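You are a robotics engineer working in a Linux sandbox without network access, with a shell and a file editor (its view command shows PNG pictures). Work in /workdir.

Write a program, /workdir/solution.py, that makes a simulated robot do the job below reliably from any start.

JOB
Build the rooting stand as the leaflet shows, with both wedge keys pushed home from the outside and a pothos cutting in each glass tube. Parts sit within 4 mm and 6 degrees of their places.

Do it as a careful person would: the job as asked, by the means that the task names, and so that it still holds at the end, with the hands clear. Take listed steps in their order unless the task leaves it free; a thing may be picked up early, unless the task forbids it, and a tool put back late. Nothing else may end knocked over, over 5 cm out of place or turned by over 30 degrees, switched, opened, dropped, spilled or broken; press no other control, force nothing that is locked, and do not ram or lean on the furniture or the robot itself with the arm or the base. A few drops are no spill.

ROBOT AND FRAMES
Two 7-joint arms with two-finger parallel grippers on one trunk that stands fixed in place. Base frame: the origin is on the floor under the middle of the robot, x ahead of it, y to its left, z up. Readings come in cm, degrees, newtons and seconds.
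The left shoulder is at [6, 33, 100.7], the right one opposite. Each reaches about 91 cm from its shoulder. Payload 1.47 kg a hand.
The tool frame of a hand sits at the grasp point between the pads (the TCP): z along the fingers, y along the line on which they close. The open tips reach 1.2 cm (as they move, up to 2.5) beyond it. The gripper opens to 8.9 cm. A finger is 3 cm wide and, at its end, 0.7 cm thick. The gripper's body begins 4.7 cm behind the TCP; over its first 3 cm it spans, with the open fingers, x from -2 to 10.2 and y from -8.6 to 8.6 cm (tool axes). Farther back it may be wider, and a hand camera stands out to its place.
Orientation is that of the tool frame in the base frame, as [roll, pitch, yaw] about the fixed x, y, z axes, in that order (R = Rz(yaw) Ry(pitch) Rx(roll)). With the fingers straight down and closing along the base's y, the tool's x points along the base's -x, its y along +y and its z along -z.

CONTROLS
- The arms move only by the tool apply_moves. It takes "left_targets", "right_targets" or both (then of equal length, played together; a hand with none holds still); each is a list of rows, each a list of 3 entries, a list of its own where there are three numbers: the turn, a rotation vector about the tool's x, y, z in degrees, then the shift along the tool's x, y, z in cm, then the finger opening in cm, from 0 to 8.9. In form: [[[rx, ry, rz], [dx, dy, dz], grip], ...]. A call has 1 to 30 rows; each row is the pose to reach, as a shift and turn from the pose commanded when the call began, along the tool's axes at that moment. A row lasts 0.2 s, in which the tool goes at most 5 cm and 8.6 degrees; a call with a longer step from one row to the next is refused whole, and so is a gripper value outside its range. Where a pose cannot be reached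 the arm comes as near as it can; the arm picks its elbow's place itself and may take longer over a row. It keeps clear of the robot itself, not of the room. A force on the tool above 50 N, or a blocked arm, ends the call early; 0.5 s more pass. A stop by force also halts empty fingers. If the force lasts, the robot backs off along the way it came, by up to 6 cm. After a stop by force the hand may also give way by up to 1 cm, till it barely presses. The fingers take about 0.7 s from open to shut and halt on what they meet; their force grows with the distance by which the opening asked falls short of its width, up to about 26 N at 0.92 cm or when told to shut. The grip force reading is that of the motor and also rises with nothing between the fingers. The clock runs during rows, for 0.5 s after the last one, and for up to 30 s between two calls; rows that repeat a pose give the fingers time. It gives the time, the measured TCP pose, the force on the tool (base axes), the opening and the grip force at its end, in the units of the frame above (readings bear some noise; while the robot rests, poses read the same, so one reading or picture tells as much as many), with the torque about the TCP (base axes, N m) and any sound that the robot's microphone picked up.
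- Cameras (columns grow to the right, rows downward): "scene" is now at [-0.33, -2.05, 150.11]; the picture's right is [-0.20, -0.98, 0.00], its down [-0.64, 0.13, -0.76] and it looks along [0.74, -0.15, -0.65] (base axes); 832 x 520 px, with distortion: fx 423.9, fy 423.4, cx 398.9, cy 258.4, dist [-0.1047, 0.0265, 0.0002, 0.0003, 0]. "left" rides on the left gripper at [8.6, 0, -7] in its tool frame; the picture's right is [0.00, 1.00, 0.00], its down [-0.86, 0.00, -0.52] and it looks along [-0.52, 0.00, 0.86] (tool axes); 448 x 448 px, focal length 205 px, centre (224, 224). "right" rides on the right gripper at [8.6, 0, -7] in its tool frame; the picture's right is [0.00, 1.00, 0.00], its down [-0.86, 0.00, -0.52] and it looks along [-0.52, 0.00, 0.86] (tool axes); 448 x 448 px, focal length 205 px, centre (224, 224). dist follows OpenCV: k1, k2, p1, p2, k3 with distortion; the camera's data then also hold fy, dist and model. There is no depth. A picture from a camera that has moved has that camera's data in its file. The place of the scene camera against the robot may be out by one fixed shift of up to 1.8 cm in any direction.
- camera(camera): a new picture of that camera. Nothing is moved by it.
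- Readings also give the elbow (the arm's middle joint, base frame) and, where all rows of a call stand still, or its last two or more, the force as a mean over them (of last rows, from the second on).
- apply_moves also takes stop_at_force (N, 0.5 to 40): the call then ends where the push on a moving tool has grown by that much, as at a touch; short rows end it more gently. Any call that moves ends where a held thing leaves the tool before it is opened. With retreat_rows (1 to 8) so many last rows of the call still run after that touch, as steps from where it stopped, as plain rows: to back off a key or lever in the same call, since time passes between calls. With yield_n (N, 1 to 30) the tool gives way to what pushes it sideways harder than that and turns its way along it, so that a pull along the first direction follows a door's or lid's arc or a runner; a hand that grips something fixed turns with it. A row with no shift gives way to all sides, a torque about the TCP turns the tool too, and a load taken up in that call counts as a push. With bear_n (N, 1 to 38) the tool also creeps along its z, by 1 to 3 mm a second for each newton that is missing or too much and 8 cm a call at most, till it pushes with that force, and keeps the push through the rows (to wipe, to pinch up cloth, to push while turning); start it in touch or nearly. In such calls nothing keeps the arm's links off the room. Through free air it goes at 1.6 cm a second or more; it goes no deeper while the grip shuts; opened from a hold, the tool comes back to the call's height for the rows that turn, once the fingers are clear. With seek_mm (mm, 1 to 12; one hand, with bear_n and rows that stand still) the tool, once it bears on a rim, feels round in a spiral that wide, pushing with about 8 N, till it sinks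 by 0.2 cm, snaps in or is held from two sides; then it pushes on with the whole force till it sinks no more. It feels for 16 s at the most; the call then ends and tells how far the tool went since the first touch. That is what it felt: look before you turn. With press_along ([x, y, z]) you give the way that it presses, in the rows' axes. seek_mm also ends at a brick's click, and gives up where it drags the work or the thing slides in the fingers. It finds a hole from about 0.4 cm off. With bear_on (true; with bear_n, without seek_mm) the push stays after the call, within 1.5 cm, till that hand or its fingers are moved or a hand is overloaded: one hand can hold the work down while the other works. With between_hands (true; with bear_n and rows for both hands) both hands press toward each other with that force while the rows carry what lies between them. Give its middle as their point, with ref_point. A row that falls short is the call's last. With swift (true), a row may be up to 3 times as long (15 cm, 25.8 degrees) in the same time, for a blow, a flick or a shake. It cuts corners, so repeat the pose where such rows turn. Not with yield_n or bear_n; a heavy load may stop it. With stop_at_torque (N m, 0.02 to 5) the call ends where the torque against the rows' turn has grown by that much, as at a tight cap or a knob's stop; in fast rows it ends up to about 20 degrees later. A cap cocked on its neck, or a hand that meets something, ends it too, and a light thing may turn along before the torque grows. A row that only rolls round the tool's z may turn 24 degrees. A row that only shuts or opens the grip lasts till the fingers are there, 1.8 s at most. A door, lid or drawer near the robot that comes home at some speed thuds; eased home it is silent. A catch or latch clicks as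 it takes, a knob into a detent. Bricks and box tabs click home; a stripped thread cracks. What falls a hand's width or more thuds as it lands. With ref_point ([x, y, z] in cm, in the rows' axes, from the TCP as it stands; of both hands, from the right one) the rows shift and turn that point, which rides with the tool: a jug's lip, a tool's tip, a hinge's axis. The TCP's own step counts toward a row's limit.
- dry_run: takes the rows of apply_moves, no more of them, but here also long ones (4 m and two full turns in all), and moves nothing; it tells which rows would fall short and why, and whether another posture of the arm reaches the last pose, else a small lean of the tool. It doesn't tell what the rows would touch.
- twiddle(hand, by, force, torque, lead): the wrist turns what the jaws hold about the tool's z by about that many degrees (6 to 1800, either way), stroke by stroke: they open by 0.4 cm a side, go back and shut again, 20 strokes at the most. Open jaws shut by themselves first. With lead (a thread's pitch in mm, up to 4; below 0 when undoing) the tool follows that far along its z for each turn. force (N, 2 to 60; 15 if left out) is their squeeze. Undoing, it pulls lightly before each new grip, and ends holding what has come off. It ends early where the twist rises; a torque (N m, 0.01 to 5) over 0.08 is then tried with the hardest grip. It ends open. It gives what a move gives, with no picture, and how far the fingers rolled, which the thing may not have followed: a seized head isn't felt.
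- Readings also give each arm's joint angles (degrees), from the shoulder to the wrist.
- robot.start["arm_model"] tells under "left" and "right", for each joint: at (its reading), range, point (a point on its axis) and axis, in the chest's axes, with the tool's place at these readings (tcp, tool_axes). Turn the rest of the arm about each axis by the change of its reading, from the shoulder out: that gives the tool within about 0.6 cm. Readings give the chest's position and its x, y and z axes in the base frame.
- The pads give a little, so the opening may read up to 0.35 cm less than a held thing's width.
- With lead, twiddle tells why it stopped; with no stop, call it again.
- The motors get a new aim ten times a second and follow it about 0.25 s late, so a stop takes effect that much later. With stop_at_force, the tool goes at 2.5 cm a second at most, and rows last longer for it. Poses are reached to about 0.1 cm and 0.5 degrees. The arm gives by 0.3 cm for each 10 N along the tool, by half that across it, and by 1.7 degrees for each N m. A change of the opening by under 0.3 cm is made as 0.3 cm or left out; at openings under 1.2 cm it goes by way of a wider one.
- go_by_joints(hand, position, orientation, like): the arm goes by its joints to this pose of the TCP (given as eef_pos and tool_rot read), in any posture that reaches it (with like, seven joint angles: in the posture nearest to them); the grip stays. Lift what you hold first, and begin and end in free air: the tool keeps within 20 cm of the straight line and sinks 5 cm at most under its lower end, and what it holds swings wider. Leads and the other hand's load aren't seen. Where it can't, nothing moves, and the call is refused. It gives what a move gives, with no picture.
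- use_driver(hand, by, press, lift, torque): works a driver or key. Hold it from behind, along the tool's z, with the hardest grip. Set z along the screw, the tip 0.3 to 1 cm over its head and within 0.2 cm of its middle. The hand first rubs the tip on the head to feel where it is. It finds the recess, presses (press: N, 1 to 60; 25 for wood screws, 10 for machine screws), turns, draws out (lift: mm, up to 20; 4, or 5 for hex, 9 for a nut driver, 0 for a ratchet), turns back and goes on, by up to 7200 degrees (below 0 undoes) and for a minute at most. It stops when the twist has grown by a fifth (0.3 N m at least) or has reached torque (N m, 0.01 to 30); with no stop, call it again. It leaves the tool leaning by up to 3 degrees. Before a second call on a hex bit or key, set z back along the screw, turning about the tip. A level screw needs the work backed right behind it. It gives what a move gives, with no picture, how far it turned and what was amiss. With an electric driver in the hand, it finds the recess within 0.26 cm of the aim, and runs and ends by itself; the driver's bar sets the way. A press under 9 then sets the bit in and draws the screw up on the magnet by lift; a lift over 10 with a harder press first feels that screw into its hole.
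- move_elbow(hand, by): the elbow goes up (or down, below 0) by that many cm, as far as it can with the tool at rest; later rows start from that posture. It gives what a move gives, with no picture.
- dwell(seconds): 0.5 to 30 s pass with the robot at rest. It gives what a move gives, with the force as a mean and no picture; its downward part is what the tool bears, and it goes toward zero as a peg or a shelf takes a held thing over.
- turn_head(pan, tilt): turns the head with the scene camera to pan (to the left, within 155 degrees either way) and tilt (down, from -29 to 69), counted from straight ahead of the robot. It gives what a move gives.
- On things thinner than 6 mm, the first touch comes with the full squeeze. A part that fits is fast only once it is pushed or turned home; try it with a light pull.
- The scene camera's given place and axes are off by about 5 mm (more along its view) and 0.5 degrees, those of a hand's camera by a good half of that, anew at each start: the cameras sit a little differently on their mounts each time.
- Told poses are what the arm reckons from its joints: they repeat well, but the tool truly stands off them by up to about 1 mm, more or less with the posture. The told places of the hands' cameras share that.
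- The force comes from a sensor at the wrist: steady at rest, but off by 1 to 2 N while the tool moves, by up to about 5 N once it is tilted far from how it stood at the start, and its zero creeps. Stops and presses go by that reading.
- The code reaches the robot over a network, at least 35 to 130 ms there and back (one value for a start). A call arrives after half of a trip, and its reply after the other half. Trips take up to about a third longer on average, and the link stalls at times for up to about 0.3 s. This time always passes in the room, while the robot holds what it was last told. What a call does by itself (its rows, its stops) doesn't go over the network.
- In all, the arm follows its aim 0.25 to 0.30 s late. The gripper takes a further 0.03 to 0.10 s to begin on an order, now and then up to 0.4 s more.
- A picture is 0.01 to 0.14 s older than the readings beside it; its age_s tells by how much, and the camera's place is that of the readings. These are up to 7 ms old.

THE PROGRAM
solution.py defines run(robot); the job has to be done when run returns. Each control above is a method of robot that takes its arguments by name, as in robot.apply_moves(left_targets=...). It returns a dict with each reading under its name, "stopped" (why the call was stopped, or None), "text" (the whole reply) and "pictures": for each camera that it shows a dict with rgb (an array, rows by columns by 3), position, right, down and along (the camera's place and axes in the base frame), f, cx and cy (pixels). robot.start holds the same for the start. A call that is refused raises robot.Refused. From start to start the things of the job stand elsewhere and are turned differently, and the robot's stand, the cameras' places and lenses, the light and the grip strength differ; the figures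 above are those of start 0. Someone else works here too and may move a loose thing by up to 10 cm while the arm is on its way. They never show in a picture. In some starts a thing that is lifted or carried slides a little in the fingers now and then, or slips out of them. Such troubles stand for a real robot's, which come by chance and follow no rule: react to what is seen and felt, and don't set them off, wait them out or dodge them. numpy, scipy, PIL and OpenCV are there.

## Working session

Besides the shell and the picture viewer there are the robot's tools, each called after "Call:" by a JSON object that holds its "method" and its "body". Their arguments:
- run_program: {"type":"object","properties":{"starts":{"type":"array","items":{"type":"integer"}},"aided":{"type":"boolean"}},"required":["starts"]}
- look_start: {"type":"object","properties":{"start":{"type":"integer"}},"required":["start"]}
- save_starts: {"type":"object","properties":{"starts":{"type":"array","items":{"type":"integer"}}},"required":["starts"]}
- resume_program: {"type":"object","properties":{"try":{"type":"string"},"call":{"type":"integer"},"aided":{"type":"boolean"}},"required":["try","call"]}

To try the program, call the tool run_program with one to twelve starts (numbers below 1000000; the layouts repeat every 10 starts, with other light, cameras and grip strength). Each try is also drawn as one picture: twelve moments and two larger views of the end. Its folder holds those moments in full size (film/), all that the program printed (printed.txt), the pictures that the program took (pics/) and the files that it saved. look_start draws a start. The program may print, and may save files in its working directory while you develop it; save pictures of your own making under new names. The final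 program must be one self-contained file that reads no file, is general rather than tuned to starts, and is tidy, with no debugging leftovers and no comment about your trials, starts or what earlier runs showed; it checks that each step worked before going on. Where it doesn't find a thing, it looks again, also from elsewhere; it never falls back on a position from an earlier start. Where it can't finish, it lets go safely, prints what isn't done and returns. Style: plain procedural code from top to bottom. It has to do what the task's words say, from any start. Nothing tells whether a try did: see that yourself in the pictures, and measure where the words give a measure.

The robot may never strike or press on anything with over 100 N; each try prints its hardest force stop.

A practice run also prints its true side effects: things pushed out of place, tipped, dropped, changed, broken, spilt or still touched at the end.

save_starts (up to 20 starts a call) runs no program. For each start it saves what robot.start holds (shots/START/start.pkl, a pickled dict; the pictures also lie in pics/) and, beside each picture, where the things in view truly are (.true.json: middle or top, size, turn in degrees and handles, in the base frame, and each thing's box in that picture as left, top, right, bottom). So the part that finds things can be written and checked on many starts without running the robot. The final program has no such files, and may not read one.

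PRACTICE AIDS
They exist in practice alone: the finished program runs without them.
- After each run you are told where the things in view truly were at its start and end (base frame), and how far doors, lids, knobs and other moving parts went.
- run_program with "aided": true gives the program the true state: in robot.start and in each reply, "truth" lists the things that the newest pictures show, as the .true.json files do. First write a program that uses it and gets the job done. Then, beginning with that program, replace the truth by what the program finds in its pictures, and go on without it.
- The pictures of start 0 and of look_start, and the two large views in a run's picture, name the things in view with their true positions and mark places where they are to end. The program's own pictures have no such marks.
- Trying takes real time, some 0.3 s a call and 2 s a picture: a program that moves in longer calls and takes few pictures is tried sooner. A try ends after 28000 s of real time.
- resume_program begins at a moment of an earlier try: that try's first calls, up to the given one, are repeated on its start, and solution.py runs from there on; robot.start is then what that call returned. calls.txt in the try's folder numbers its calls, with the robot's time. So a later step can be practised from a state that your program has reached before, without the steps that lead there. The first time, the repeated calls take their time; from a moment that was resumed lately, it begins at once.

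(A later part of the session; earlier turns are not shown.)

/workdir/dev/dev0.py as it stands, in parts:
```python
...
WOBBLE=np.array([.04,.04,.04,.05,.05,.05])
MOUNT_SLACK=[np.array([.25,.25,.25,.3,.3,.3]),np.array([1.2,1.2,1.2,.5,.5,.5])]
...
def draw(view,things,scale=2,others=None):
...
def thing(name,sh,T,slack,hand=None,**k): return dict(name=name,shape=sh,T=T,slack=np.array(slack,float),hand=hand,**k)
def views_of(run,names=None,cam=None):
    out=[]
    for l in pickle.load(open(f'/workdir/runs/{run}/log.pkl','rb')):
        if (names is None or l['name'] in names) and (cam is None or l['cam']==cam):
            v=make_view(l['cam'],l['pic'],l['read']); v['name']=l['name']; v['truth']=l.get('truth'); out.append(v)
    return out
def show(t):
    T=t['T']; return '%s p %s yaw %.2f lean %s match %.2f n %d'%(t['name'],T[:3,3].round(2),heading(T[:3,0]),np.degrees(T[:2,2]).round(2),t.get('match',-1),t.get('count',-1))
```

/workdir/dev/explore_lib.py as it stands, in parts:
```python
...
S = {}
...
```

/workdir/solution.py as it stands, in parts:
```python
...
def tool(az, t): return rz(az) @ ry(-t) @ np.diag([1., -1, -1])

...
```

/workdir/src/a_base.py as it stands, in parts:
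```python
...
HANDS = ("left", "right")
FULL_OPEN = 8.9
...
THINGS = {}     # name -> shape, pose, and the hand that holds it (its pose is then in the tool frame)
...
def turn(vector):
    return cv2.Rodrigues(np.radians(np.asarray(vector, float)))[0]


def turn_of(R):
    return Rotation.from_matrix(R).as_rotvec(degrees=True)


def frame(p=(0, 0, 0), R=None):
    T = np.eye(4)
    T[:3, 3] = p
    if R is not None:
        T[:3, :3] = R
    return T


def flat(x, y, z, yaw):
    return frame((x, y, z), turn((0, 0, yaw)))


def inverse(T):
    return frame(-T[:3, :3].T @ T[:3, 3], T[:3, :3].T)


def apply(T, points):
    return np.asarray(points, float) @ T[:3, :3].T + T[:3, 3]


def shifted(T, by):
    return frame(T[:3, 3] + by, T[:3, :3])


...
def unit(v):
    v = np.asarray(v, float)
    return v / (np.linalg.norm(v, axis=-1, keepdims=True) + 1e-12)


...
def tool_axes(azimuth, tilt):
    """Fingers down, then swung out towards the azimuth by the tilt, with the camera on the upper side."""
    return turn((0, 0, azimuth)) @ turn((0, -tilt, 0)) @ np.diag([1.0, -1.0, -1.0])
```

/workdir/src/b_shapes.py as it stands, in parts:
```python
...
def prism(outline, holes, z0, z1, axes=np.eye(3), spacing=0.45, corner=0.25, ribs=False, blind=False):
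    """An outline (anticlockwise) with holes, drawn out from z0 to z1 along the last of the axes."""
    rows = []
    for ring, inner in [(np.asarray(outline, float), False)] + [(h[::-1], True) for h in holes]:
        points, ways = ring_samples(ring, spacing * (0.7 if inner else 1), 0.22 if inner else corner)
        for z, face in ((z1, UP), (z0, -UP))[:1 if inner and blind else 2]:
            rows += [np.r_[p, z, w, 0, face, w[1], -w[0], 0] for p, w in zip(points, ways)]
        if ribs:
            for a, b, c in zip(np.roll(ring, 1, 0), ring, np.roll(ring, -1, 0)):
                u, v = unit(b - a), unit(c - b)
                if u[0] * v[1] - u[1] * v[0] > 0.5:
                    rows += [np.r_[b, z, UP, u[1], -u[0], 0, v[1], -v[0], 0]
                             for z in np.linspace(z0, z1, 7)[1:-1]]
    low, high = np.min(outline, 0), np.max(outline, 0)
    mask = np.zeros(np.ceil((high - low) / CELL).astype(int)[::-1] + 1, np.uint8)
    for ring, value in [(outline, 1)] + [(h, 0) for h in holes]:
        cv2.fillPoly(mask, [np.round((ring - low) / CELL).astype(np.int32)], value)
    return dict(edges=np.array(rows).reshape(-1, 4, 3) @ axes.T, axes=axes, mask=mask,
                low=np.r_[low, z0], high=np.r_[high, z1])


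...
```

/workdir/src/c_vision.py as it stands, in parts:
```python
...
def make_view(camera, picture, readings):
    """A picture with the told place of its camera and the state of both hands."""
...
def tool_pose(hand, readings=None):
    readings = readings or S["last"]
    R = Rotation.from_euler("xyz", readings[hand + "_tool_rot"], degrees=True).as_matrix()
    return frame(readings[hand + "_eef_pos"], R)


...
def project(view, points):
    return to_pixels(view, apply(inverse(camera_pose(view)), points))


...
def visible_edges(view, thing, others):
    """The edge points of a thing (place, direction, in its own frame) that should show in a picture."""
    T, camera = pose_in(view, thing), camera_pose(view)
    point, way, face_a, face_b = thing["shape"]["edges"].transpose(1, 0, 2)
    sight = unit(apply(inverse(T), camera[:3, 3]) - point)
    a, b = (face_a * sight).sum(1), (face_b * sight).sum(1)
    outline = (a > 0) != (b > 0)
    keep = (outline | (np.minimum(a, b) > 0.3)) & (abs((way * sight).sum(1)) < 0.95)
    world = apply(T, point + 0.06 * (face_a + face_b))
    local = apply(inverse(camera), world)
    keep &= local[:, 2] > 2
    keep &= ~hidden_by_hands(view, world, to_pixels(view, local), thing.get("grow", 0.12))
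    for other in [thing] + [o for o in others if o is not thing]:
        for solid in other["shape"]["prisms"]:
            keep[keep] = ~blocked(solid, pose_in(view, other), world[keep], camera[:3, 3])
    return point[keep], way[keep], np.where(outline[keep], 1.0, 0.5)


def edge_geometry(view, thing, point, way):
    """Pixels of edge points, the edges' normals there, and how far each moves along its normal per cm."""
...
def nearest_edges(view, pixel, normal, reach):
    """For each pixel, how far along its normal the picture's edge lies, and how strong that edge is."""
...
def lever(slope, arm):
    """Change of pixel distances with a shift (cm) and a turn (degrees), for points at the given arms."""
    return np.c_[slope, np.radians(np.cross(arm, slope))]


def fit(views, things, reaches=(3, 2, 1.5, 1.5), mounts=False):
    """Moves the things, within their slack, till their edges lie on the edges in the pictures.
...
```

View /workdir/view/a.png

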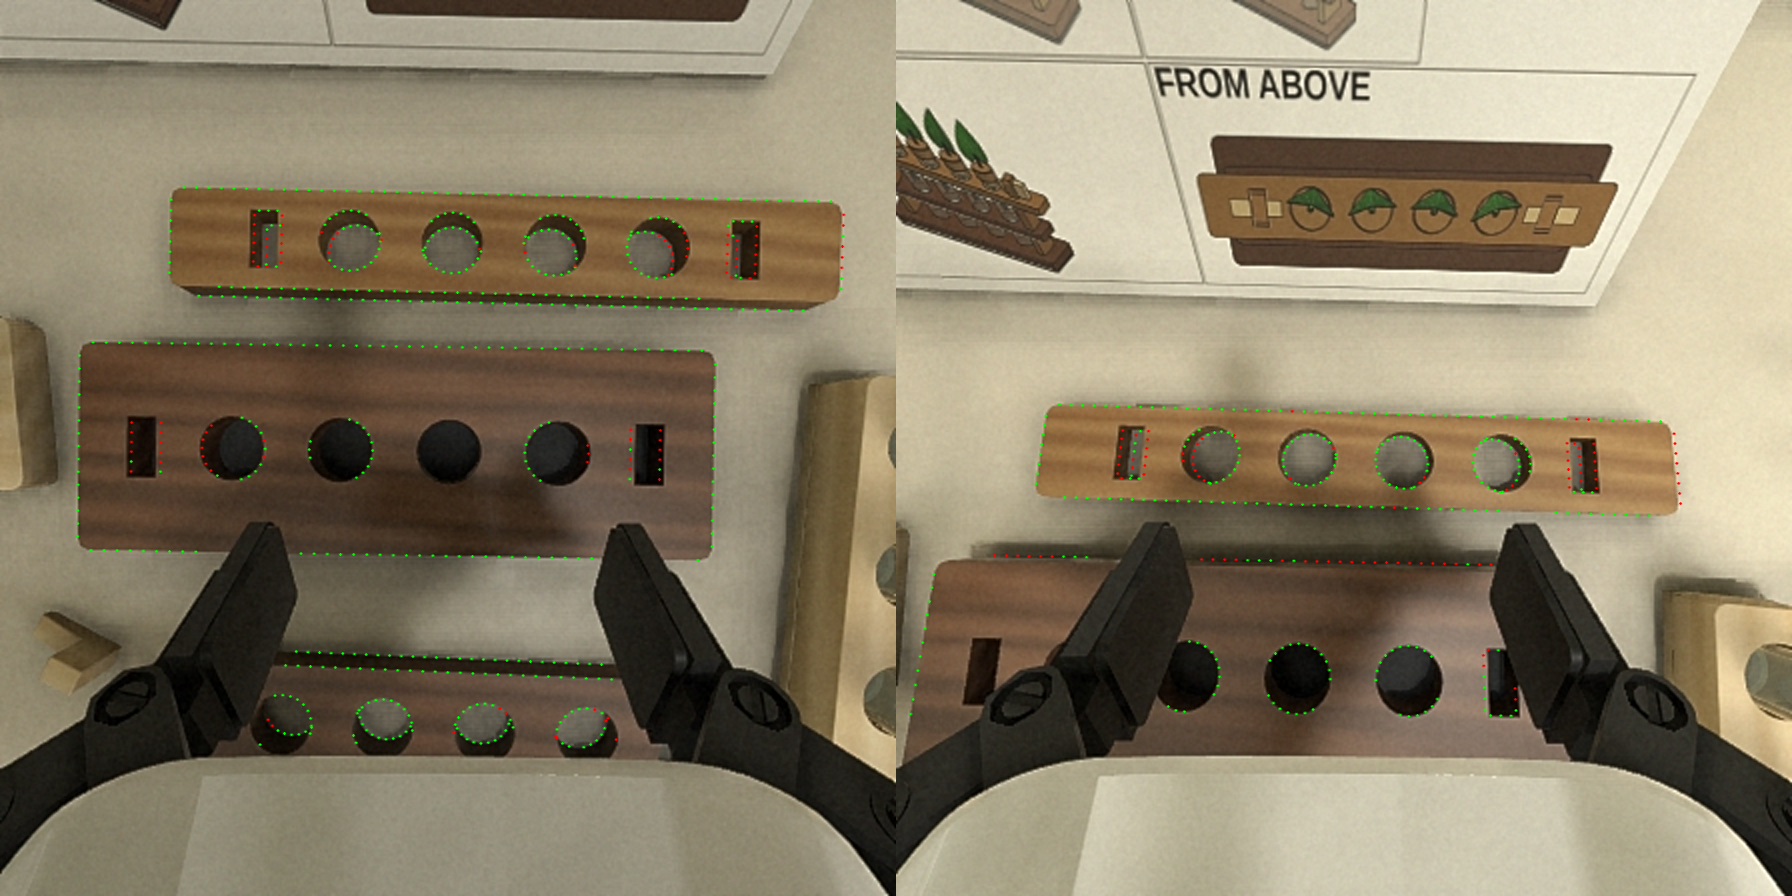

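```bash
cd /workdir; python3 - <<'EOF'
import re
p='/workdir/src/b_shapes.py'; s=open(p).read()
s=s.replace("""            rows += [np.r_[p, z, w, 0, face, w[1], -w[0], 0] for p, w in zip(points, ways)]""",
"""            twin = face * (z0 - z1) * (not (inner and blind))
            rows += [np.r_[p, z, w, 0, face, w[1], -w[0], 0, twin] for p, w in zip(points, ways)]""")
s=s.replace("""np.r_[b, z, UP, u[1], -u[0], 0, v[1], -v[0], 0]""","""np.r_[b, z, UP, u[1], -u[0], 0, v[1], -v[0], 0, 0, 0, 0]""")
s=s.replace("reshape(-1, 4, 3)","reshape(-1, 5, 3)")
s=s.replace('''along the last of the axes."""''','''along the last of the axes.

    An edge point holds its place, its direction, the normals of its two faces and the way to its twin
    on the other side of the prism.
    """''')
open(p,'w').write(s)
p='/workdir/src/c_vision.py'; s=open(p).read()
s=s.replace('point, way, face_a, face_b = thing["shape"]["edges"].transpose(1, 0, 2)','point, way, face_a, face_b, twin = thing["shape"]["edges"].transpose(1, 0, 2)')
s=s.replace("""    keep = (outline | (np.minimum(a, b) > 0.3)) & (abs((way * sight).sum(1)) < 0.95)
""","""    pixel, normal = edge_geometry(view, thing, point, way)[2:4]
    apart = abs(((project(view, apply(T, point + twin)) - pixel) * normal).sum(1)) + 9 * ~twin.any(1)
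    keep = (outline | ((np.minimum(a, b) > 0) & (apart > 3))) & (abs((way * sight).sum(1)) < 0.95)
""")
open(p,'w').write(s)
EOF
cat >> dev/dev0.py <<'EOF'
def fit_dims(V,TH,iters=4,mounts=True,sig=0.15,verbose=True):
    # things carry build, dims (list), freed (indices); joint solve with poses
    for it in range(iters):
        fit(V,TH,(2.5,2,1.5,1.5),mounts)
        cams=sorted({v['camera'] for v in V}); nb=len(TH)+len(V)+len(cams)
        cols={}
        for t in TH:
            for k in t.get('freed',[]): cols.setdefault((id(t['dims']),k),len(cols))
        rows=[];off=[];wt=[]
        for j,v in enumerate(V):
            for i,t in enumerate(TH):
                p,w,tr=visible_edges(v,t,TH)
                if len(p)<3: continue
                M,l,px,n,sl=edge_geometry(v,t,p,w); o,c=nearest_edges(v,px,n,1.5 if it else 2.5)
                J=np.zeros((len(p),nb,6)); J[:,i]=lever(sl@M[:3,:3],p-t.get('pivot',0)); J[:,len(TH)+j]=-lever(sl,l)*(t['hand']!=v['camera']); J[:,len(TH)+len(V)+cams.index(v['camera'])]=-lever(sl,l)
                D=np.zeros((len(p),len(cols)))
                E=t['shape']['edges'][:,0]; idx=np.linalg.norm(p[:,None]-E[None],axis=2).argmin(1)
                if 'dE' not in t or t['dE'][0]!=it:
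                    dE={}
                    for k in t.get('freed',[]):
                        for eps in (1e-4,-1e-4):
                            d=list(t['dims']); d[k]+=eps; E2=t['build'](*d)['edges'][:,0]
                            if len(E2)==len(E): dE[k]=(E2-E)/eps; break
                    t['dE']=(it,dE)
                for k,de in t['dE'][1].items(): D[:,cols[id(t['dims']),k]]=((sl@M[:3,:3])*de[idx]).sum(1)
                rows.append(np.c_[J.reshape(len(p),-1),D]); off.append(o); wt.append(tr*np.clip((c-1.5)/4,0,1))
        J=np.vstack(rows);o=np.concatenate(off);wt=np.concatenate(wt)
        sl=np.concatenate([t['slack'] for t in TH]+[WOBBLE]*len(V)+[MOUNT_SLACK[c=='scene']*mounts for c in cams]+[np.full(len(cols),sig)])+1e-5
        x=np.concatenate([np.zeros(6*len(TH))]+[v['wobble'] for v in V]+[S['mount'][c]*mounts for c in cams]+[np.zeros(len(cols))])
        st=np.zeros(len(sl))
        for sc in (2,1.5,1,.7):
            w=wt/(1+((o-J@st)/sc)**2)**2/.25
            st=np.linalg.solve(J.T@(J*w[:,None])+np.diag(sl**-2.),J.T@(w*o)-x/sl**2)
        seen=set()
        for t in TH:
            if 'dims' in t and id(t['dims']) not in seen:
                seen.add(id(t['dims']))
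                for k in t['freed']: t['dims'][k]+=st[6*nb+cols[id(t['dims']),k]]
        for t in TH:
            if 'dims' in t: t['shape']=t['build'](*t['dims'])
    fit(V,TH,(1.5,1.5,1.5),mounts)
    if verbose:
        for t in TH: print(show(t),np.array(t.get('dims',[]),float))
        print({c:S['mount'][c] for c in cams})
def pthing(name,build,dims,freed,T,slack,hand=None): return thing(name,build(*dims),T,slack,hand,build=build,dims=dims,freed=freed)
EOF
python3 - <<'EOF'
exec(open('/workdir/dev/dev0.py').read())
FL=[1,1,.02,.1,.1,5]
V=views_of('003_start10',['all','base_l','base_c','long_l','long_c','wide_c','keys','up_top'])+views_of('002_start10',['top_all','top_wide','top_up','front_up','keys','side_up'])+views_of('004_start10',['tube_side','cut_side','cut_side2','up_side','key_side'])
S['mount']['left']=np.array([ 0.126,-0.065,-0.306,0.031,-0.247,-0.233])
ud=[1.2,1.25,1.5,2.6,5.15,1.75,10.7,1.25,14.9,.62,11.9,13.0]; kd=[1.15,4,1.5,2.4,.9,.55]
TH=[pthing('base',board,[28,9.2,0,2.4,11.2,1.3,2.6,4.8,1.4,True],[0,1,4,5,6,7,8],flat(70,6.4,74,-91),FL),
pthing('wide',board,[27,5.6,0,1.3,11.2,1.3,3.6,4.8,1.4],[0,1,3,4,5,6,7,8],flat(56.8,4.75,74,-92.2),FL),
pthing('long',board,[31.2,4.6,0,1.3,11.2,1.3,2.6,4.8,1.4],[0,1,3,4,5,6,7,8],flat(79.6,1.45,74,-91.8),FL),
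pthing('u1',upright,ud,[0,2,3,4,5,6,7,8,9,10,11],flat(72,26.55,74.3,-85),[1,1,.02,.3,.3,5]),
pthing('u2',upright,ud,[0,2,3,4,5,6,7,8,9,10,11],flat(71.5,32.15,74.3,-85),[1,1,.02,.3,.3,5]),
pthing('k1',key,kd,[0,1,2,3,4,5],flat(60.5,22.45,74,-118),FL),pthing('k2',key,kd,[0,1,2,3,4,5],flat(56.8,34.05,74,88),FL)]
fit_dims(V,TH,5)
N={v['name']:v for v in V}
a=draw(N['up_side'],TH,4)[450:1350,650:1150]; b=draw(N['key_side'],TH,4)[700:1150,650:1150]; c=draw(N['up_top'],TH,4)[700:1150,650:1150]
g=cv2.resize((255*(N['all']['image'][240:380,20:170,::-1]/255)**.5).astype(np.uint8),None,fx=6.43,fy=6.43,interpolation=cv2.INTER_CUBIC)[:900]
cv2.imwrite('view/a.png',np.hstack([a,np.vstack([b,c]),g[:,350:]]))
EOF
```

```text
base p [70.    6.48 73.98] yaw -91.03 lean [-0.04 -0.02] match 0.92 n 3127 [27.982  9.166  0.     2.4   11.203  1.269  2.671  4.8    1.408  1.   ]
wide p [56.84  4.83 74.01] yaw -92.25 lean [ 0.1  -0.02] match 0.96 n 2449 [27.021  5.605  0.     1.271 11.211  1.282  3.686  4.804  1.416]
long p [79.59  1.51 74.01] yaw -91.64 lean [-0.01 -0.05] match 0.98 n 3220 [31.215  4.595  0.     1.241 11.211  1.291  2.7    4.804  1.418]
u1 p [72.06 26.61 74.32] yaw -85.05 lean [-0.01 -0.01] match 0.78 n 1251 [ 1.149  1.25   1.487  2.569  4.959  1.775 10.563  1.283 14.839  0.659 11.844 12.946]
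u2 p [71.58 32.2  74.33] yaw -85.10 lean [-0.   -0.07] match 0.77 n 1094 [ 1.149  1.25   1.487  2.569  4.959  1.775 10.563  1.283 14.839  0.659 11.844 12.946]
k1 p [60.58 22.48 74.02] yaw -118.14 lean [-0.32 -0.1 ] match 0.95 n 954 [1.158 3.94  1.552 2.327 0.755 0.537]
k2 p [56.82 34.16 74.02] yaw 87.64 lean [-0.07 -0.12] match 0.94 n 798 [1.158 3.94  1.552 2.327 0.755 0.537]
{'left': array([ 0.128, -0.048, -0.298,  0.067, -0.247, -0.264])}
```

View /workdir/view/a.png

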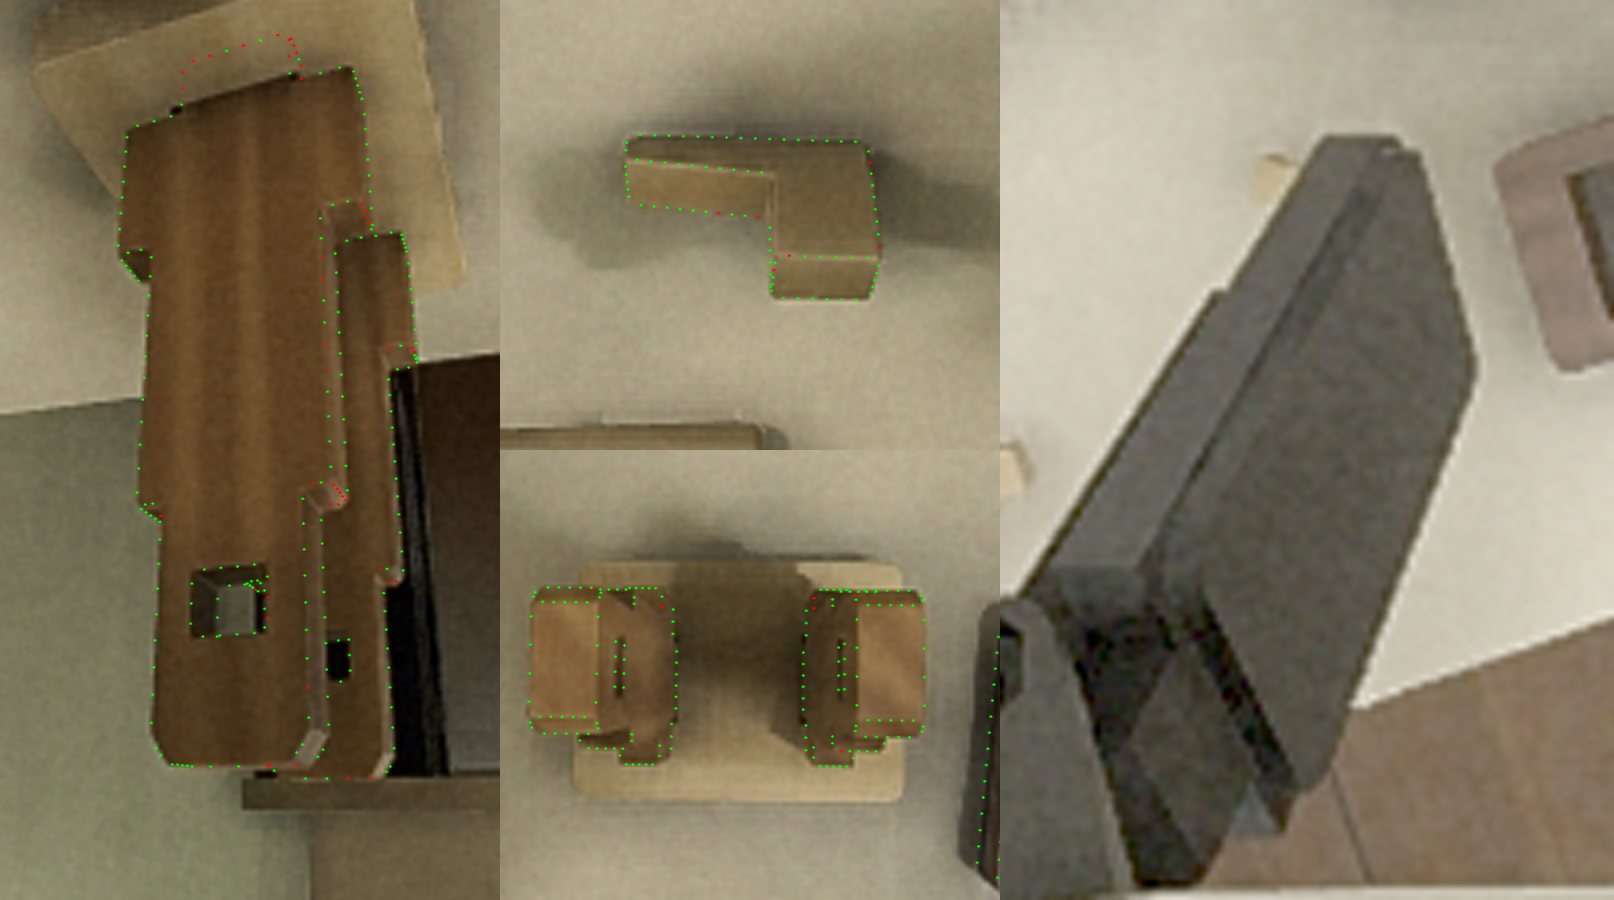

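```bash
cd /workdir
cat > src/d_motion.py <<'EOF'

# ---------------------------------------------------------------- arms

def arm_chain(hand, angles):
    """The tool's pose, and a point on each joint's axis, for seven joint angles."""
    model, chest = S["robot"].start["arm_model"][hand], np.array(S["robot"].start["chest position"])
    T, points = frame(chest), []
    for point, axis, angle, at in zip(model["point"], model["axis"], angles, model["at"]):
        points.append(apply(T, point))
        R = turn(unit(axis) * (angle - at))
        T = T @ frame(point - R @ point, R)
    return T @ frame(model["tcp"], np.array(model["tool_axes"]).T), np.array(points)


def stretch(hand, T):
    """How far the wrist has to be from the shoulder at least, for a pose of the tool."""
    shoulder = apply(inverse(T), SHOULDER[hand])
    return float(np.hypot(np.hypot(shoulder[0], shoulder[1]) - 7.6, shoulder[2] + 24.7))


def posture(hand, T):
    """Joint angles for a pose, with the elbow up and the joints well inside their ranges."""
    limits = np.array(S["robot"].start["arm_model"][hand]["range"])

    def misfit(q):
        reached, points = arm_chain(hand, q)
        error = inverse(T) @ reached
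        return np.r_[error[:3, 3], 20 * cv2.Rodrigues(error[:3, :3])[0].ravel(),
                     0.002 * q[2], 0.001 * q[4], 0.0005 * q[6], 0.004 * (132 - points[3, 2])]

    trials = [least_squares(misfit, [10, 20, 0, 100, j5, 30, j7], bounds=(limits[:, 0] + 8, limits[:, 1] - 8),
                            max_nfev=40) for j5, j7 in ((0, 0), (50, -80), (-50, 80))]
    return [float(q) for q in min(trials, key=lambda trial: trial.cost).x]


def note(reply):
    S["last"] = reply
    return reply


def settle_aim(hand, aim, stopped):
    """Keeps the pose that the arm was last told, which the next rows count from."""
    now = tool_pose(hand)
    error = inverse(now) @ aim
    slack = 0.22 + 0.03 * np.linalg.norm(force(hand))
    kept = not stopped and np.linalg.norm(error[:3, 3]) < slack and np.linalg.norm(turn_of(error[:3, :3])) < 5 * slack
    S["aim"][hand] = aim if kept else now


def force(hand):
    return np.array(S["last"][hand + "_ft_force"])


def opening(hand):
    return S["last"][hand + "_grip_width"]


def move(hand, *goals, step=3.0, **options):
    """Takes the tool through the poses on straight lines. Gives the reason if it was stopped."""
    path, last = [], S["aim"][hand]
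    for goal in goals:
        shift, spin = goal[:3, 3] - last[:3, 3], turn_of(last[:3, :3].T @ goal[:3, :3])
        count = int(max(1, np.ceil(np.linalg.norm(shift) / step), np.ceil(np.linalg.norm(spin) / 7)))
        path += [frame(last[:3, 3] + shift * t, last[:3, :3] @ turn(spin * t)) for t in np.arange(1, count + 1) / count]
        last = goal
    for first in range(0, len(path), 30):
        part = path[first:first + 30]
        steps = [inverse(S["aim"][hand]) @ T for T in part]
        rows = [[turn_of(T[:3, :3]).tolist(), T[:3, 3].tolist(), S["grip"][hand]] for T in steps]
        stopped = note(S["robot"].apply_moves(**{hand + "_targets": rows}, **options))["stopped"]
        settle_aim(hand, part[-1], stopped)
        if not stopped and np.linalg.norm(S["aim"][hand][:3, 3] - part[-1][:3, 3]) > 0.8:
            stopped = "fell short"
        if stopped:
            return stopped
    return None


def travel(hand, goal):
    """Goes to a pose in free air by the joints, which also brings the arm into a good posture."""
    try:
        reply = S["robot"].go_by_joints(hand=hand, position=goal[:3, 3].tolist(), like=posture(hand, goal),
                                        orientation=Rotation.from_matrix(goal[:3, :3]).as_euler("xyz", True).tolist())
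    except S["robot"].Refused:
        return move(hand, goal)
    stopped = note(reply)["stopped"]
    settle_aim(hand, goal, stopped)
    return stopped


def grip(hand, width):
    S["grip"][hand] = float(np.clip(width, 0, FULL_OPEN))
    note(S["robot"].apply_moves(**{hand + "_targets": [[[0, 0, 0], [0, 0, 0], S["grip"][hand]]]}))
    return opening(hand)


def picture(camera):
    reply = note(S["robot"].camera(camera=camera))
    return make_view(camera, reply["pictures"][camera], reply)


def viewpoint(target, distance, azimuth, tilt=31.0):
    """The tool pose at which the hand's camera looks at a point from a distance."""
    R = tool_axes(azimuth, tilt)
    return frame(np.asarray(target, float) - R @ (HAND_CAMERA[:3, 3] + distance * HAND_CAMERA[:3, 2]), R)


def begin(robot):
    S.clear()
    THINGS.clear()
    S.update(robot=robot, last=robot.start, mount={c: np.zeros(6) for c in HANDS + ("scene",)})
    S["aim"] = {h: tool_pose(h) for h in HANDS}
    S["grip"] = {h: min(opening(h), FULL_OPEN) for h in HANDS}

EOF
cat >> src/a_base.py <<'EOF'

SHOULDER = {"left": np.array([6.0, 33.0, 100.7]), "right": np.array([6.0, -33.0, 100.7])}
HAND_CAMERA = frame((8.62, 0, -7.0), turn((0, -31.2, 0)) @ turn((0, 0, 90)))
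PIXEL_SHIFT = -0.5
EDGE_NOISE = 0.5                                                   # pixels
WOBBLE = np.array([0.04, 0.04, 0.04, 0.05, 0.05, 0.05])            # of a told camera pose, picture by picture
MOUNT_SLACK = (np.array([0.25, 0.25, 0.25, 0.3, 0.3, 0.3]), np.array([1.2, 1.2, 1.2, 0.5, 0.5, 0.5]))

EOF
cat > src/z_debug.py <<'EOF'

# ---- DEBUG ONLY
import pickle
LOG = []
_picture, _move, _travel, _grip = picture, move, travel, grip
def _now(): return '%6.1f' % S['last']['time']
def picture(camera):
    reply = note(S["robot"].camera(camera=camera))
    v = make_view(camera, reply["pictures"][camera], reply)
    LOG.append(dict(name='%03d' % len(LOG), cam=camera, pic=reply['pictures'][camera], truth=reply.get('truth'), read={k: x for k, x in reply.items() if k not in ('pictures', 'truth')},
                    things={n: {k: x for k, x in t.items() if k != 'shape'} for n, t in THINGS.items()}, mount={c: m.copy() for c, m in S['mount'].items()}))
    print(_now(), 'pic', camera, LOG[-1]['name'])
    return v
def _report(kind, hand, goal, r):
    e = tool_pose(hand); L = S['last']
    print(_now(), kind, hand[0], goal[:3, 3].round(2), 'e', (e[:3, 3] - goal[:3, 3]).round(2), '%.1f' % np.linalg.norm(turn_of(e[:3, :3] @ goal[:3, :3].T)), 'F', L[hand + '_ft_force'], 'w', L[hand + '_grip_width'], np.round(L[hand + '_joint angles']).astype(int), 'elb', int(L[hand + '_elbow'][2]), r or '', [l for l in L['text'].split('\n') if 'sound' in l or 'heard' in l] or '')
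    return r
def move(hand, *goals, **k): return _report('move', hand, goals[-1], _move(hand, *goals, **k))
def travel(hand, goal): return _report('travel', hand, goal, _travel(hand, goal))
def grip(hand, width):
    r = _grip(hand, width); print(_now(), 'grip', hand[0], width, '->', r, S['last'][hand + '_finger_force'], S['last'][hand + '_ft_force']); return r
_run = run
def run(robot):
    np.set_printoptions(suppress=True, linewidth=200)
    try: _run(robot)
    finally: pickle.dump(LOG, open('log.pkl', 'wb'))
EOF
cat > dev/t_survey.py <<'EOF'
def run(robot):
    begin(robot)
    for h in HANDS:
        T = S['aim'][h]
        if T[2, 3] < 103: move(h, shifted(T, (0, 0, 103 - T[2, 3])))
    travel('right', viewpoint((57, -30, 75), 34, 0))
    travel('left', viewpoint((57, 28, 75), 32, 0))
    picture('left')
    travel('left', viewpoint((62, 6, 75), 32, -15)); picture('left')
    travel('left', viewpoint((66, 6, 75), 21, -70)); picture('left')
    travel('left', viewpoint((70, 8, 75), 21, 10, 55)); picture('left')
    travel('left', viewpoint((68, 28, 80), 26, 35)); picture('left')
    travel('left', viewpoint((57, 30, 75), 34, 0))
    picture('right')
    travel('right', viewpoint((66, -20, 75), 34, 15)); picture('right')
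    travel('right', viewpoint((62, 0, 75), 30, 70)); picture('right')
    travel('right', viewpoint((68, 2, 75), 24, 10, 50)); picture('right')
    travel('right', viewpoint((57, -30, 75), 34, -20)); picture('right')
    picture('scene')
EOF
cat src/a_base.py src/b_shapes.py src/c_vision.py src/d_motion.py dev/t_survey.py src/z_debug.py > solution.py; python3 -c "
exec(open('solution.py').read()); print(HAND_CAMERA.round(3))"; sed -i '/^PIXEL_SHIFT/d;/^EDGE_NOISE/d;/^WOBBLE/d;/^MOUNT_SLACK/d;/^_a=/d;/^HAND_CAMERA/d' dev/dev0.py
```

```text
[[ 0.    -0.855 -0.518  8.62 ]
 [ 1.     0.     0.     0.   ]
 [ 0.    -0.518  0.855 -7.   ]
 [ 0.     0.     0.     1.   ]]
```

Call:
{"method": "run_program", "body": {"starts": [20,21,22], "aided": true}}

```text
start 20: the program crashed; ended at 8 s after 4 calls; force stops 0; side effects: none; picture: runs/005_start20/film.png
truly, at the start (base frame, cm): stand base middle [70.0, 6.4, 75.2], turned -91.0 degrees; stepped upright middle [71.5, 32.1, 81.7], turned -85.0 degrees; wedge key middle [60.5, 22.4, 75.2], turned -118.0 degrees; stepped upright middle [72.0, 26.5, 81.7], turned -85.0 degrees; wedge key middle [56.8, 34.0, 75.2], turned 88.0 degrees; wide rail middle [56.8, 4.7, 74.7], turned -92.0 degrees; long rail middle [79.6, 1.4, 74.7], turned -92.0 degrees; glass tube middle [53.9, -14.6, 81.3], turned -95.0 degrees; pothos cutting middle [61.7, -31.2, 82.4], turned -22.0 degrees; glass tube middle [59.3, -15.1, 81.3], turned -95.0 degrees; pothos cutting middle [67.1, -31.3, 82.4], turned 18.0 degrees; glass tube middle [64.7, -15.6, 81.3], turned -95.0 degrees; pothos cutting middle [72.5, -31.5, 82.4], turned -7.0 degrees; glass tube middle [70.1, -16.1, 81.3], turned -95.0 degrees; pothos cutting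 middle [77.9, -31.7, 82.4], turned 8.0 degrees; brown box right front ear middle [54.9, -61.3, 74.1], turned to -0.0 degrees (shut 90.0, open 0.0)
truly, at the end (base frame, cm): stand base middle [70.0, 6.4, 75.2], turned -91.0 degrees; stepped upright middle [71.5, 32.1, 81.7], turned -85.0 degrees; wedge key middle [60.5, 22.4, 75.2], turned -118.0 degrees; stepped upright middle [72.0, 26.5, 81.7], turned -85.0 degrees; wedge key middle [56.8, 34.0, 75.2], turned 88.0 degrees; wide rail middle [56.8, 4.7, 74.7], turned -92.0 degrees; long rail middle [79.6, 1.4, 74.7], turned -92.0 degrees; glass tube middle [53.9, -14.6, 81.3], turned -95.0 degrees; pothos cutting middle [61.7, -31.2, 82.4], turned -22.0 degrees; glass tube middle [59.3, -15.1, 81.3], turned -95.0 degrees; pothos cutting middle [67.1, -31.3, 82.4], turned 18.0 degrees; glass tube middle [64.7, -15.6, 81.3], turned -95.0 degrees; pothos cutting middle [72.5, -31.5, 82.4], turned -7.0 degrees; glass tube middle [70.1, -16.1, 81.3], turned -95.0 degrees; pothos cutting middle [77.9, -31.7, 82.4], turned 8.0 degrees; cutting holder middle [69.8, -31.4, 77.7], turned -92.0 degrees
truly, parts that move: brown box right front ear turns from 90 (shut) to 0 (open) degrees: -0 at the start, -0 to -0 on the way, -0 at the end
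   0.8 move r [ 34.9 -60.7 103. ] e [-0.01  0.    0.01] 0.1 F [-0.1, 0.0, 0.0] w 8.89 [-40 -15  -3 122  -1  73 137] elb 130  
   4.2 travel r [ 53.34 -30.    98.56] e [0.   0.01 0.01] 0.2 F [0.1, 0.0, 0.2] w 8.89 [  2 -18   1 144  -4  22   8] elb 130  
   8.3 travel l [53.33 28.   96.56] e [ 0.01  0.06 -0.02] 0.2 F [0.1, 0.2, 0.1] w 8.89 [  1 -15   5 146  -6  18  12] elb 130  
Traceback (most recent call last):
  File "solution.py", line 524, in run
    try: _run(robot)
         ~~~~^^^^^^^
  File "solution.py", line 488, in run
    picture('left')
    ~~~~~~~^^^^^^^^
  File "solution.py", line 508, in picture
    v = make_view(camera, reply["pictures"][camera], reply)
  File "solution.py", line 167, in make_view
    tool={h: tool_pose(h, readings) for h in HANDS},
             ~~~~~~~~~^^^^^^^^^^^^^
  File "solution.py", line 173, in tool_pose
    R = Rotation.from_euler("xyz", readings[hand + "_tool_rot"], degrees=True).as_matrix()
                                   ~~~~~~~~^^^^^^^^^^^^^^^^^^^^
KeyError: 'left_tool_rot'

start 21: the program crashed; ended at 8 s after 3 calls; force stops 0; side effects: none; picture: runs/005_start21/film.png
truly, at the start (base frame, cm): stand base middle [69.9, 2.5, 75.2], turned -93.0 degrees; stepped upright middle [72.9, 36.0, 81.7], turned -86.0 degrees; wedge key middle [65.8, 21.3, 75.2], turned -114.0 degrees; stepped upright middle [73.3, 30.4, 81.7], turned -86.0 degrees; wedge key middle [63.0, 28.8, 75.2], turned 106.0 degrees; wide rail middle [55.1, 8.9, 74.7], turned -86.0 degrees; long rail middle [79.2, 6.4, 74.7], turned -90.0 degrees; glass tube middle [62.2, -18.9, 81.3], turned -85.0 degrees; pothos cutting middle [59.4, -27.4, 82.4], turned -24.0 degrees; glass tube middle [67.6, -18.5, 81.3], turned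 -85.0 degrees; pothos cutting middle [64.8, -27.8, 82.4], turned 16.0 degrees; glass tube middle [73.0, -18.0, 81.3], turned -85.0 degrees; pothos cutting middle [70.2, -28.1, 82.4], turned -9.0 degrees; glass tube middle [78.4, -17.6, 81.3], turned -85.0 degrees; pothos cutting middle [75.6, -28.5, 82.4], turned 6.0 degrees; cutting holder middle [67.5, -28.0, 77.7], turned -94.0 degrees
truly, at the end (base frame, cm): stand base middle [69.9, 2.5, 75.2], turned -93.0 degrees; stepped upright middle [72.9, 36.0, 81.7], turned -86.0 degrees; wedge key middle [65.8, 21.3, 75.2], turned -114.0 degrees; stepped upright middle [73.3, 30.4, 81.7], turned -86.0 degrees; wedge key middle [63.0, 28.8, 75.2], turned 106.0 degrees; wide rail middle [55.1, 8.9, 74.7], turned -86.0 degrees; long rail middle [79.2, 6.4, 74.7], turned -90.0 degrees; glass tube middle [62.2, -18.9, 81.3], turned -85.0 degrees; pothos cutting middle [59.4, -27.4, 82.4], turned -24.0 degrees; glass tube middle [67.6, -18.5, 81.3], turned -85.0 degrees; pothos cutting middle [64.8, -27.8, 82.4], turned 16.0 degrees; glass tube middle [73.0, -18.0, 81.3], turned -85.0 degrees; pothos cutting middle [70.2, -28.1, 82.4], turned -9.0 degrees; glass tube middle [78.4, -17.6, 81.3], turned -85.0 degrees; pothos cutting middle [75.6, -28.5, 82.4], turned 6.0 degrees; cutting holder middle [67.5, -28.0, 77.7], turned -94.0 degrees
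   3.7 travel r [ 53.34 -30.    98.56] e [-0.02  0.06 -0.01] 0.3 F [-0.2, 0.2, 0.3] w 8.89 [  6 -17  -2 144  -7  23  10] elb 130  
   7.8 travel l [53.33 28.   96.56] e [-0.01 -0.06 -0.03] 0.3 F [-0.5, 0.1, 0.5] w 8.89 [  1 -15   5 146  -7  19  12] elb 130  
Traceback (most recent call last):
  File "solution.py", line 524, in run
    try: _run(robot)
         ~~~~^^^^^^^
  File "solution.py", line 488, in run
    picture('left')
    ~~~~~~~^^^^^^^^
  File "solution.py", line 508, in picture
    v = make_view(camera, reply["pictures"][camera], reply)
  File "solution.py", line 167, in make_view
    tool={h: tool_pose(h, readings) for h in HANDS},
             ~~~~~~~~~^^^^^^^^^^^^^
  File "solution.py", line 173, in tool_pose
    R = Rotation.from_euler("xyz", readings[hand + "_tool_rot"], degrees=True).as_matrix()
                                   ~~~~~~~~^^^^^^^^^^^^^^^^^^^^
KeyError: 'left_tool_rot'

start 22: the program crashed; ended at 8 s after 4 calls; force stops 0; side effects: none; picture: runs/005_start22/film.png
truly, at the start (base frame, cm): stand base middle [70.3, 4.9, 75.2], turned -99.0 degrees; stepped upright middle [71.3, 33.9, 81.7], turned -91.0 degrees; wedge key middle [56.8, 27.0, 75.2], turned -78.0 degrees; stepped upright middle [71.2, 28.3, 81.7], turned -91.0 degrees; wedge key middle [64.6, 35.8, 75.2], turned 91.0 degrees; wide rail middle [55.0, 8.4, 74.7], turned -90.0 degrees; long rail middle [81.0, 4.0, 74.7], turned -90.0 degrees; glass tube middle [55.8, -18.5, 81.3], turned -77.0 degrees; pothos cutting middle [58.7, -26.3, 82.4], turned -27.0 degrees; glass tube middle [61.1, -17.3, 81.3], turned -77.0 degrees; pothos cutting middle [64.0, -27.0, 82.4], turned 13.0 degrees; glass tube middle [66.3, -16.0, 81.3], turned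 -77.0 degrees; pothos cutting middle [69.4, -27.7, 82.4], turned -12.0 degrees; glass tube middle [71.6, -14.7, 81.3], turned -77.0 degrees; pothos cutting middle [74.7, -28.4, 82.4], turned 3.0 degrees; brown box right front ear middle [54.9, -61.3, 74.1], turned to -0.0 degrees (shut 90.0, open 0.0)
truly, at the end (base frame, cm): stand base middle [70.3, 4.9, 75.2], turned -99.0 degrees; stepped upright middle [71.3, 33.9, 81.7], turned -91.0 degrees; wedge key middle [56.8, 27.0, 75.2], turned -78.0 degrees; stepped upright middle [71.2, 28.3, 81.7], turned -91.0 degrees; wedge key middle [64.6, 35.8, 75.2], turned 91.0 degrees; wide rail middle [55.0, 8.4, 74.7], turned -90.0 degrees; long rail middle [81.0, 4.0, 74.7], turned -90.0 degrees; glass tube middle [55.8, -18.5, 81.3], turned -77.0 degrees; pothos cutting middle [58.7, -26.3, 82.4], turned -27.0 degrees; glass tube middle [61.1, -17.3, 81.3], turned -77.0 degrees; pothos cutting middle [64.0, -27.0, 82.4], turned 13.0 degrees; glass tube middle [66.3, -16.0, 81.3], turned -77.0 degrees; pothos cutting middle [69.4, -27.7, 82.4], turned -12.0 degrees; glass tube middle [71.6, -14.7, 81.3], turned -77.0 degrees; pothos cutting middle [74.7, -28.4, 82.4], turned 3.0 degrees; cutting holder middle [66.7, -27.3, 77.7], turned -97.0 degrees
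truly, parts that move: brown box right front ear turns from 90 (shut) to 0 (open) degrees: -0 at the start, -0 to -0 on the way, -0 at the end
   0.8 move l [ 42.59  18.15 103.  ] e [-0.08  0.02  0.05] 0.0 F [0.4, 0.2, 0.3] w 8.88 [  39  -17  -14  123   -4   73 -154] elb 130  
   4.2 travel r [ 53.34 -30.    98.56] e [-0.02  0.04  0.02] 0.2 F [1.1, 0.4, 0.4] w 8.88 [  2 -18   2 144  -4  22   7] elb 130  
   8.3 travel l [53.33 28.   96.56] e [-0.02 -0.03 -0.07] 0.4 F [0.0, -0.7, 0.1] w 8.88 [  6 -15   0 146 -10  19  15] elb 130  
Traceback (most recent call last):
  File "solution.py", line 524, in run
    try: _run(robot)
         ~~~~^^^^^^^
  File "solution.py", line 488, in run
    picture('left')
    ~~~~~~~^^^^^^^^
  File "solution.py", line 508, in picture
    v = make_view(camera, reply["pictures"][camera], reply)
  File "solution.py", line 167, in make_view
    tool={h: tool_pose(h, readings) for h in HANDS},
             ~~~~~~~~~^^^^^^^^^^^^^
  File "solution.py", line 173, in tool_pose
    R = Rotation.from_euler("xyz", readings[hand + "_tool_rot"], degrees=True).as_matrix()
                                   ~~~~~~~~^^^^^^^^^^^^^^^^^^^^
KeyError: 'left_tool_rot'
```

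```bash
cd /workdir
python3 - <<'EOF'
p='/workdir/src/d_motion.py'; s=open(p).read()
s=s.replace('''    reply = note(S["robot"].camera(camera=camera))
    return make_view(camera, reply["pictures"][camera], reply)''','''    return make_view(camera, S["robot"].camera(camera=camera)["pictures"][camera], S["last"])''')
open(p,'w').write(s)
p='/workdir/src/z_debug.py'; s=open(p).read()
s=s.replace('''reply = note(S["robot"].camera(camera=camera))''','''reply = S["robot"].camera(camera=camera)''').replace('reply["pictures"][camera], reply)','reply["pictures"][camera], S["last"])').replace("for k, x in reply.items()","for k, x in S['last'].items()")
s=s.replace("LOG = []","LOG = []\n_DBG = open('dbg.txt', 'w')\ndef dbg(*a): print(*a, file=_DBG, flush=True)").replace("print(_now()","dbg(_now()")
open(p,'w').write(s)
EOF
cat src/a_base.py src/b_shapes.py src/c_vision.py src/d_motion.py dev/t_survey.py src/z_debug.py > solution.py
```

```text
(no output)
```

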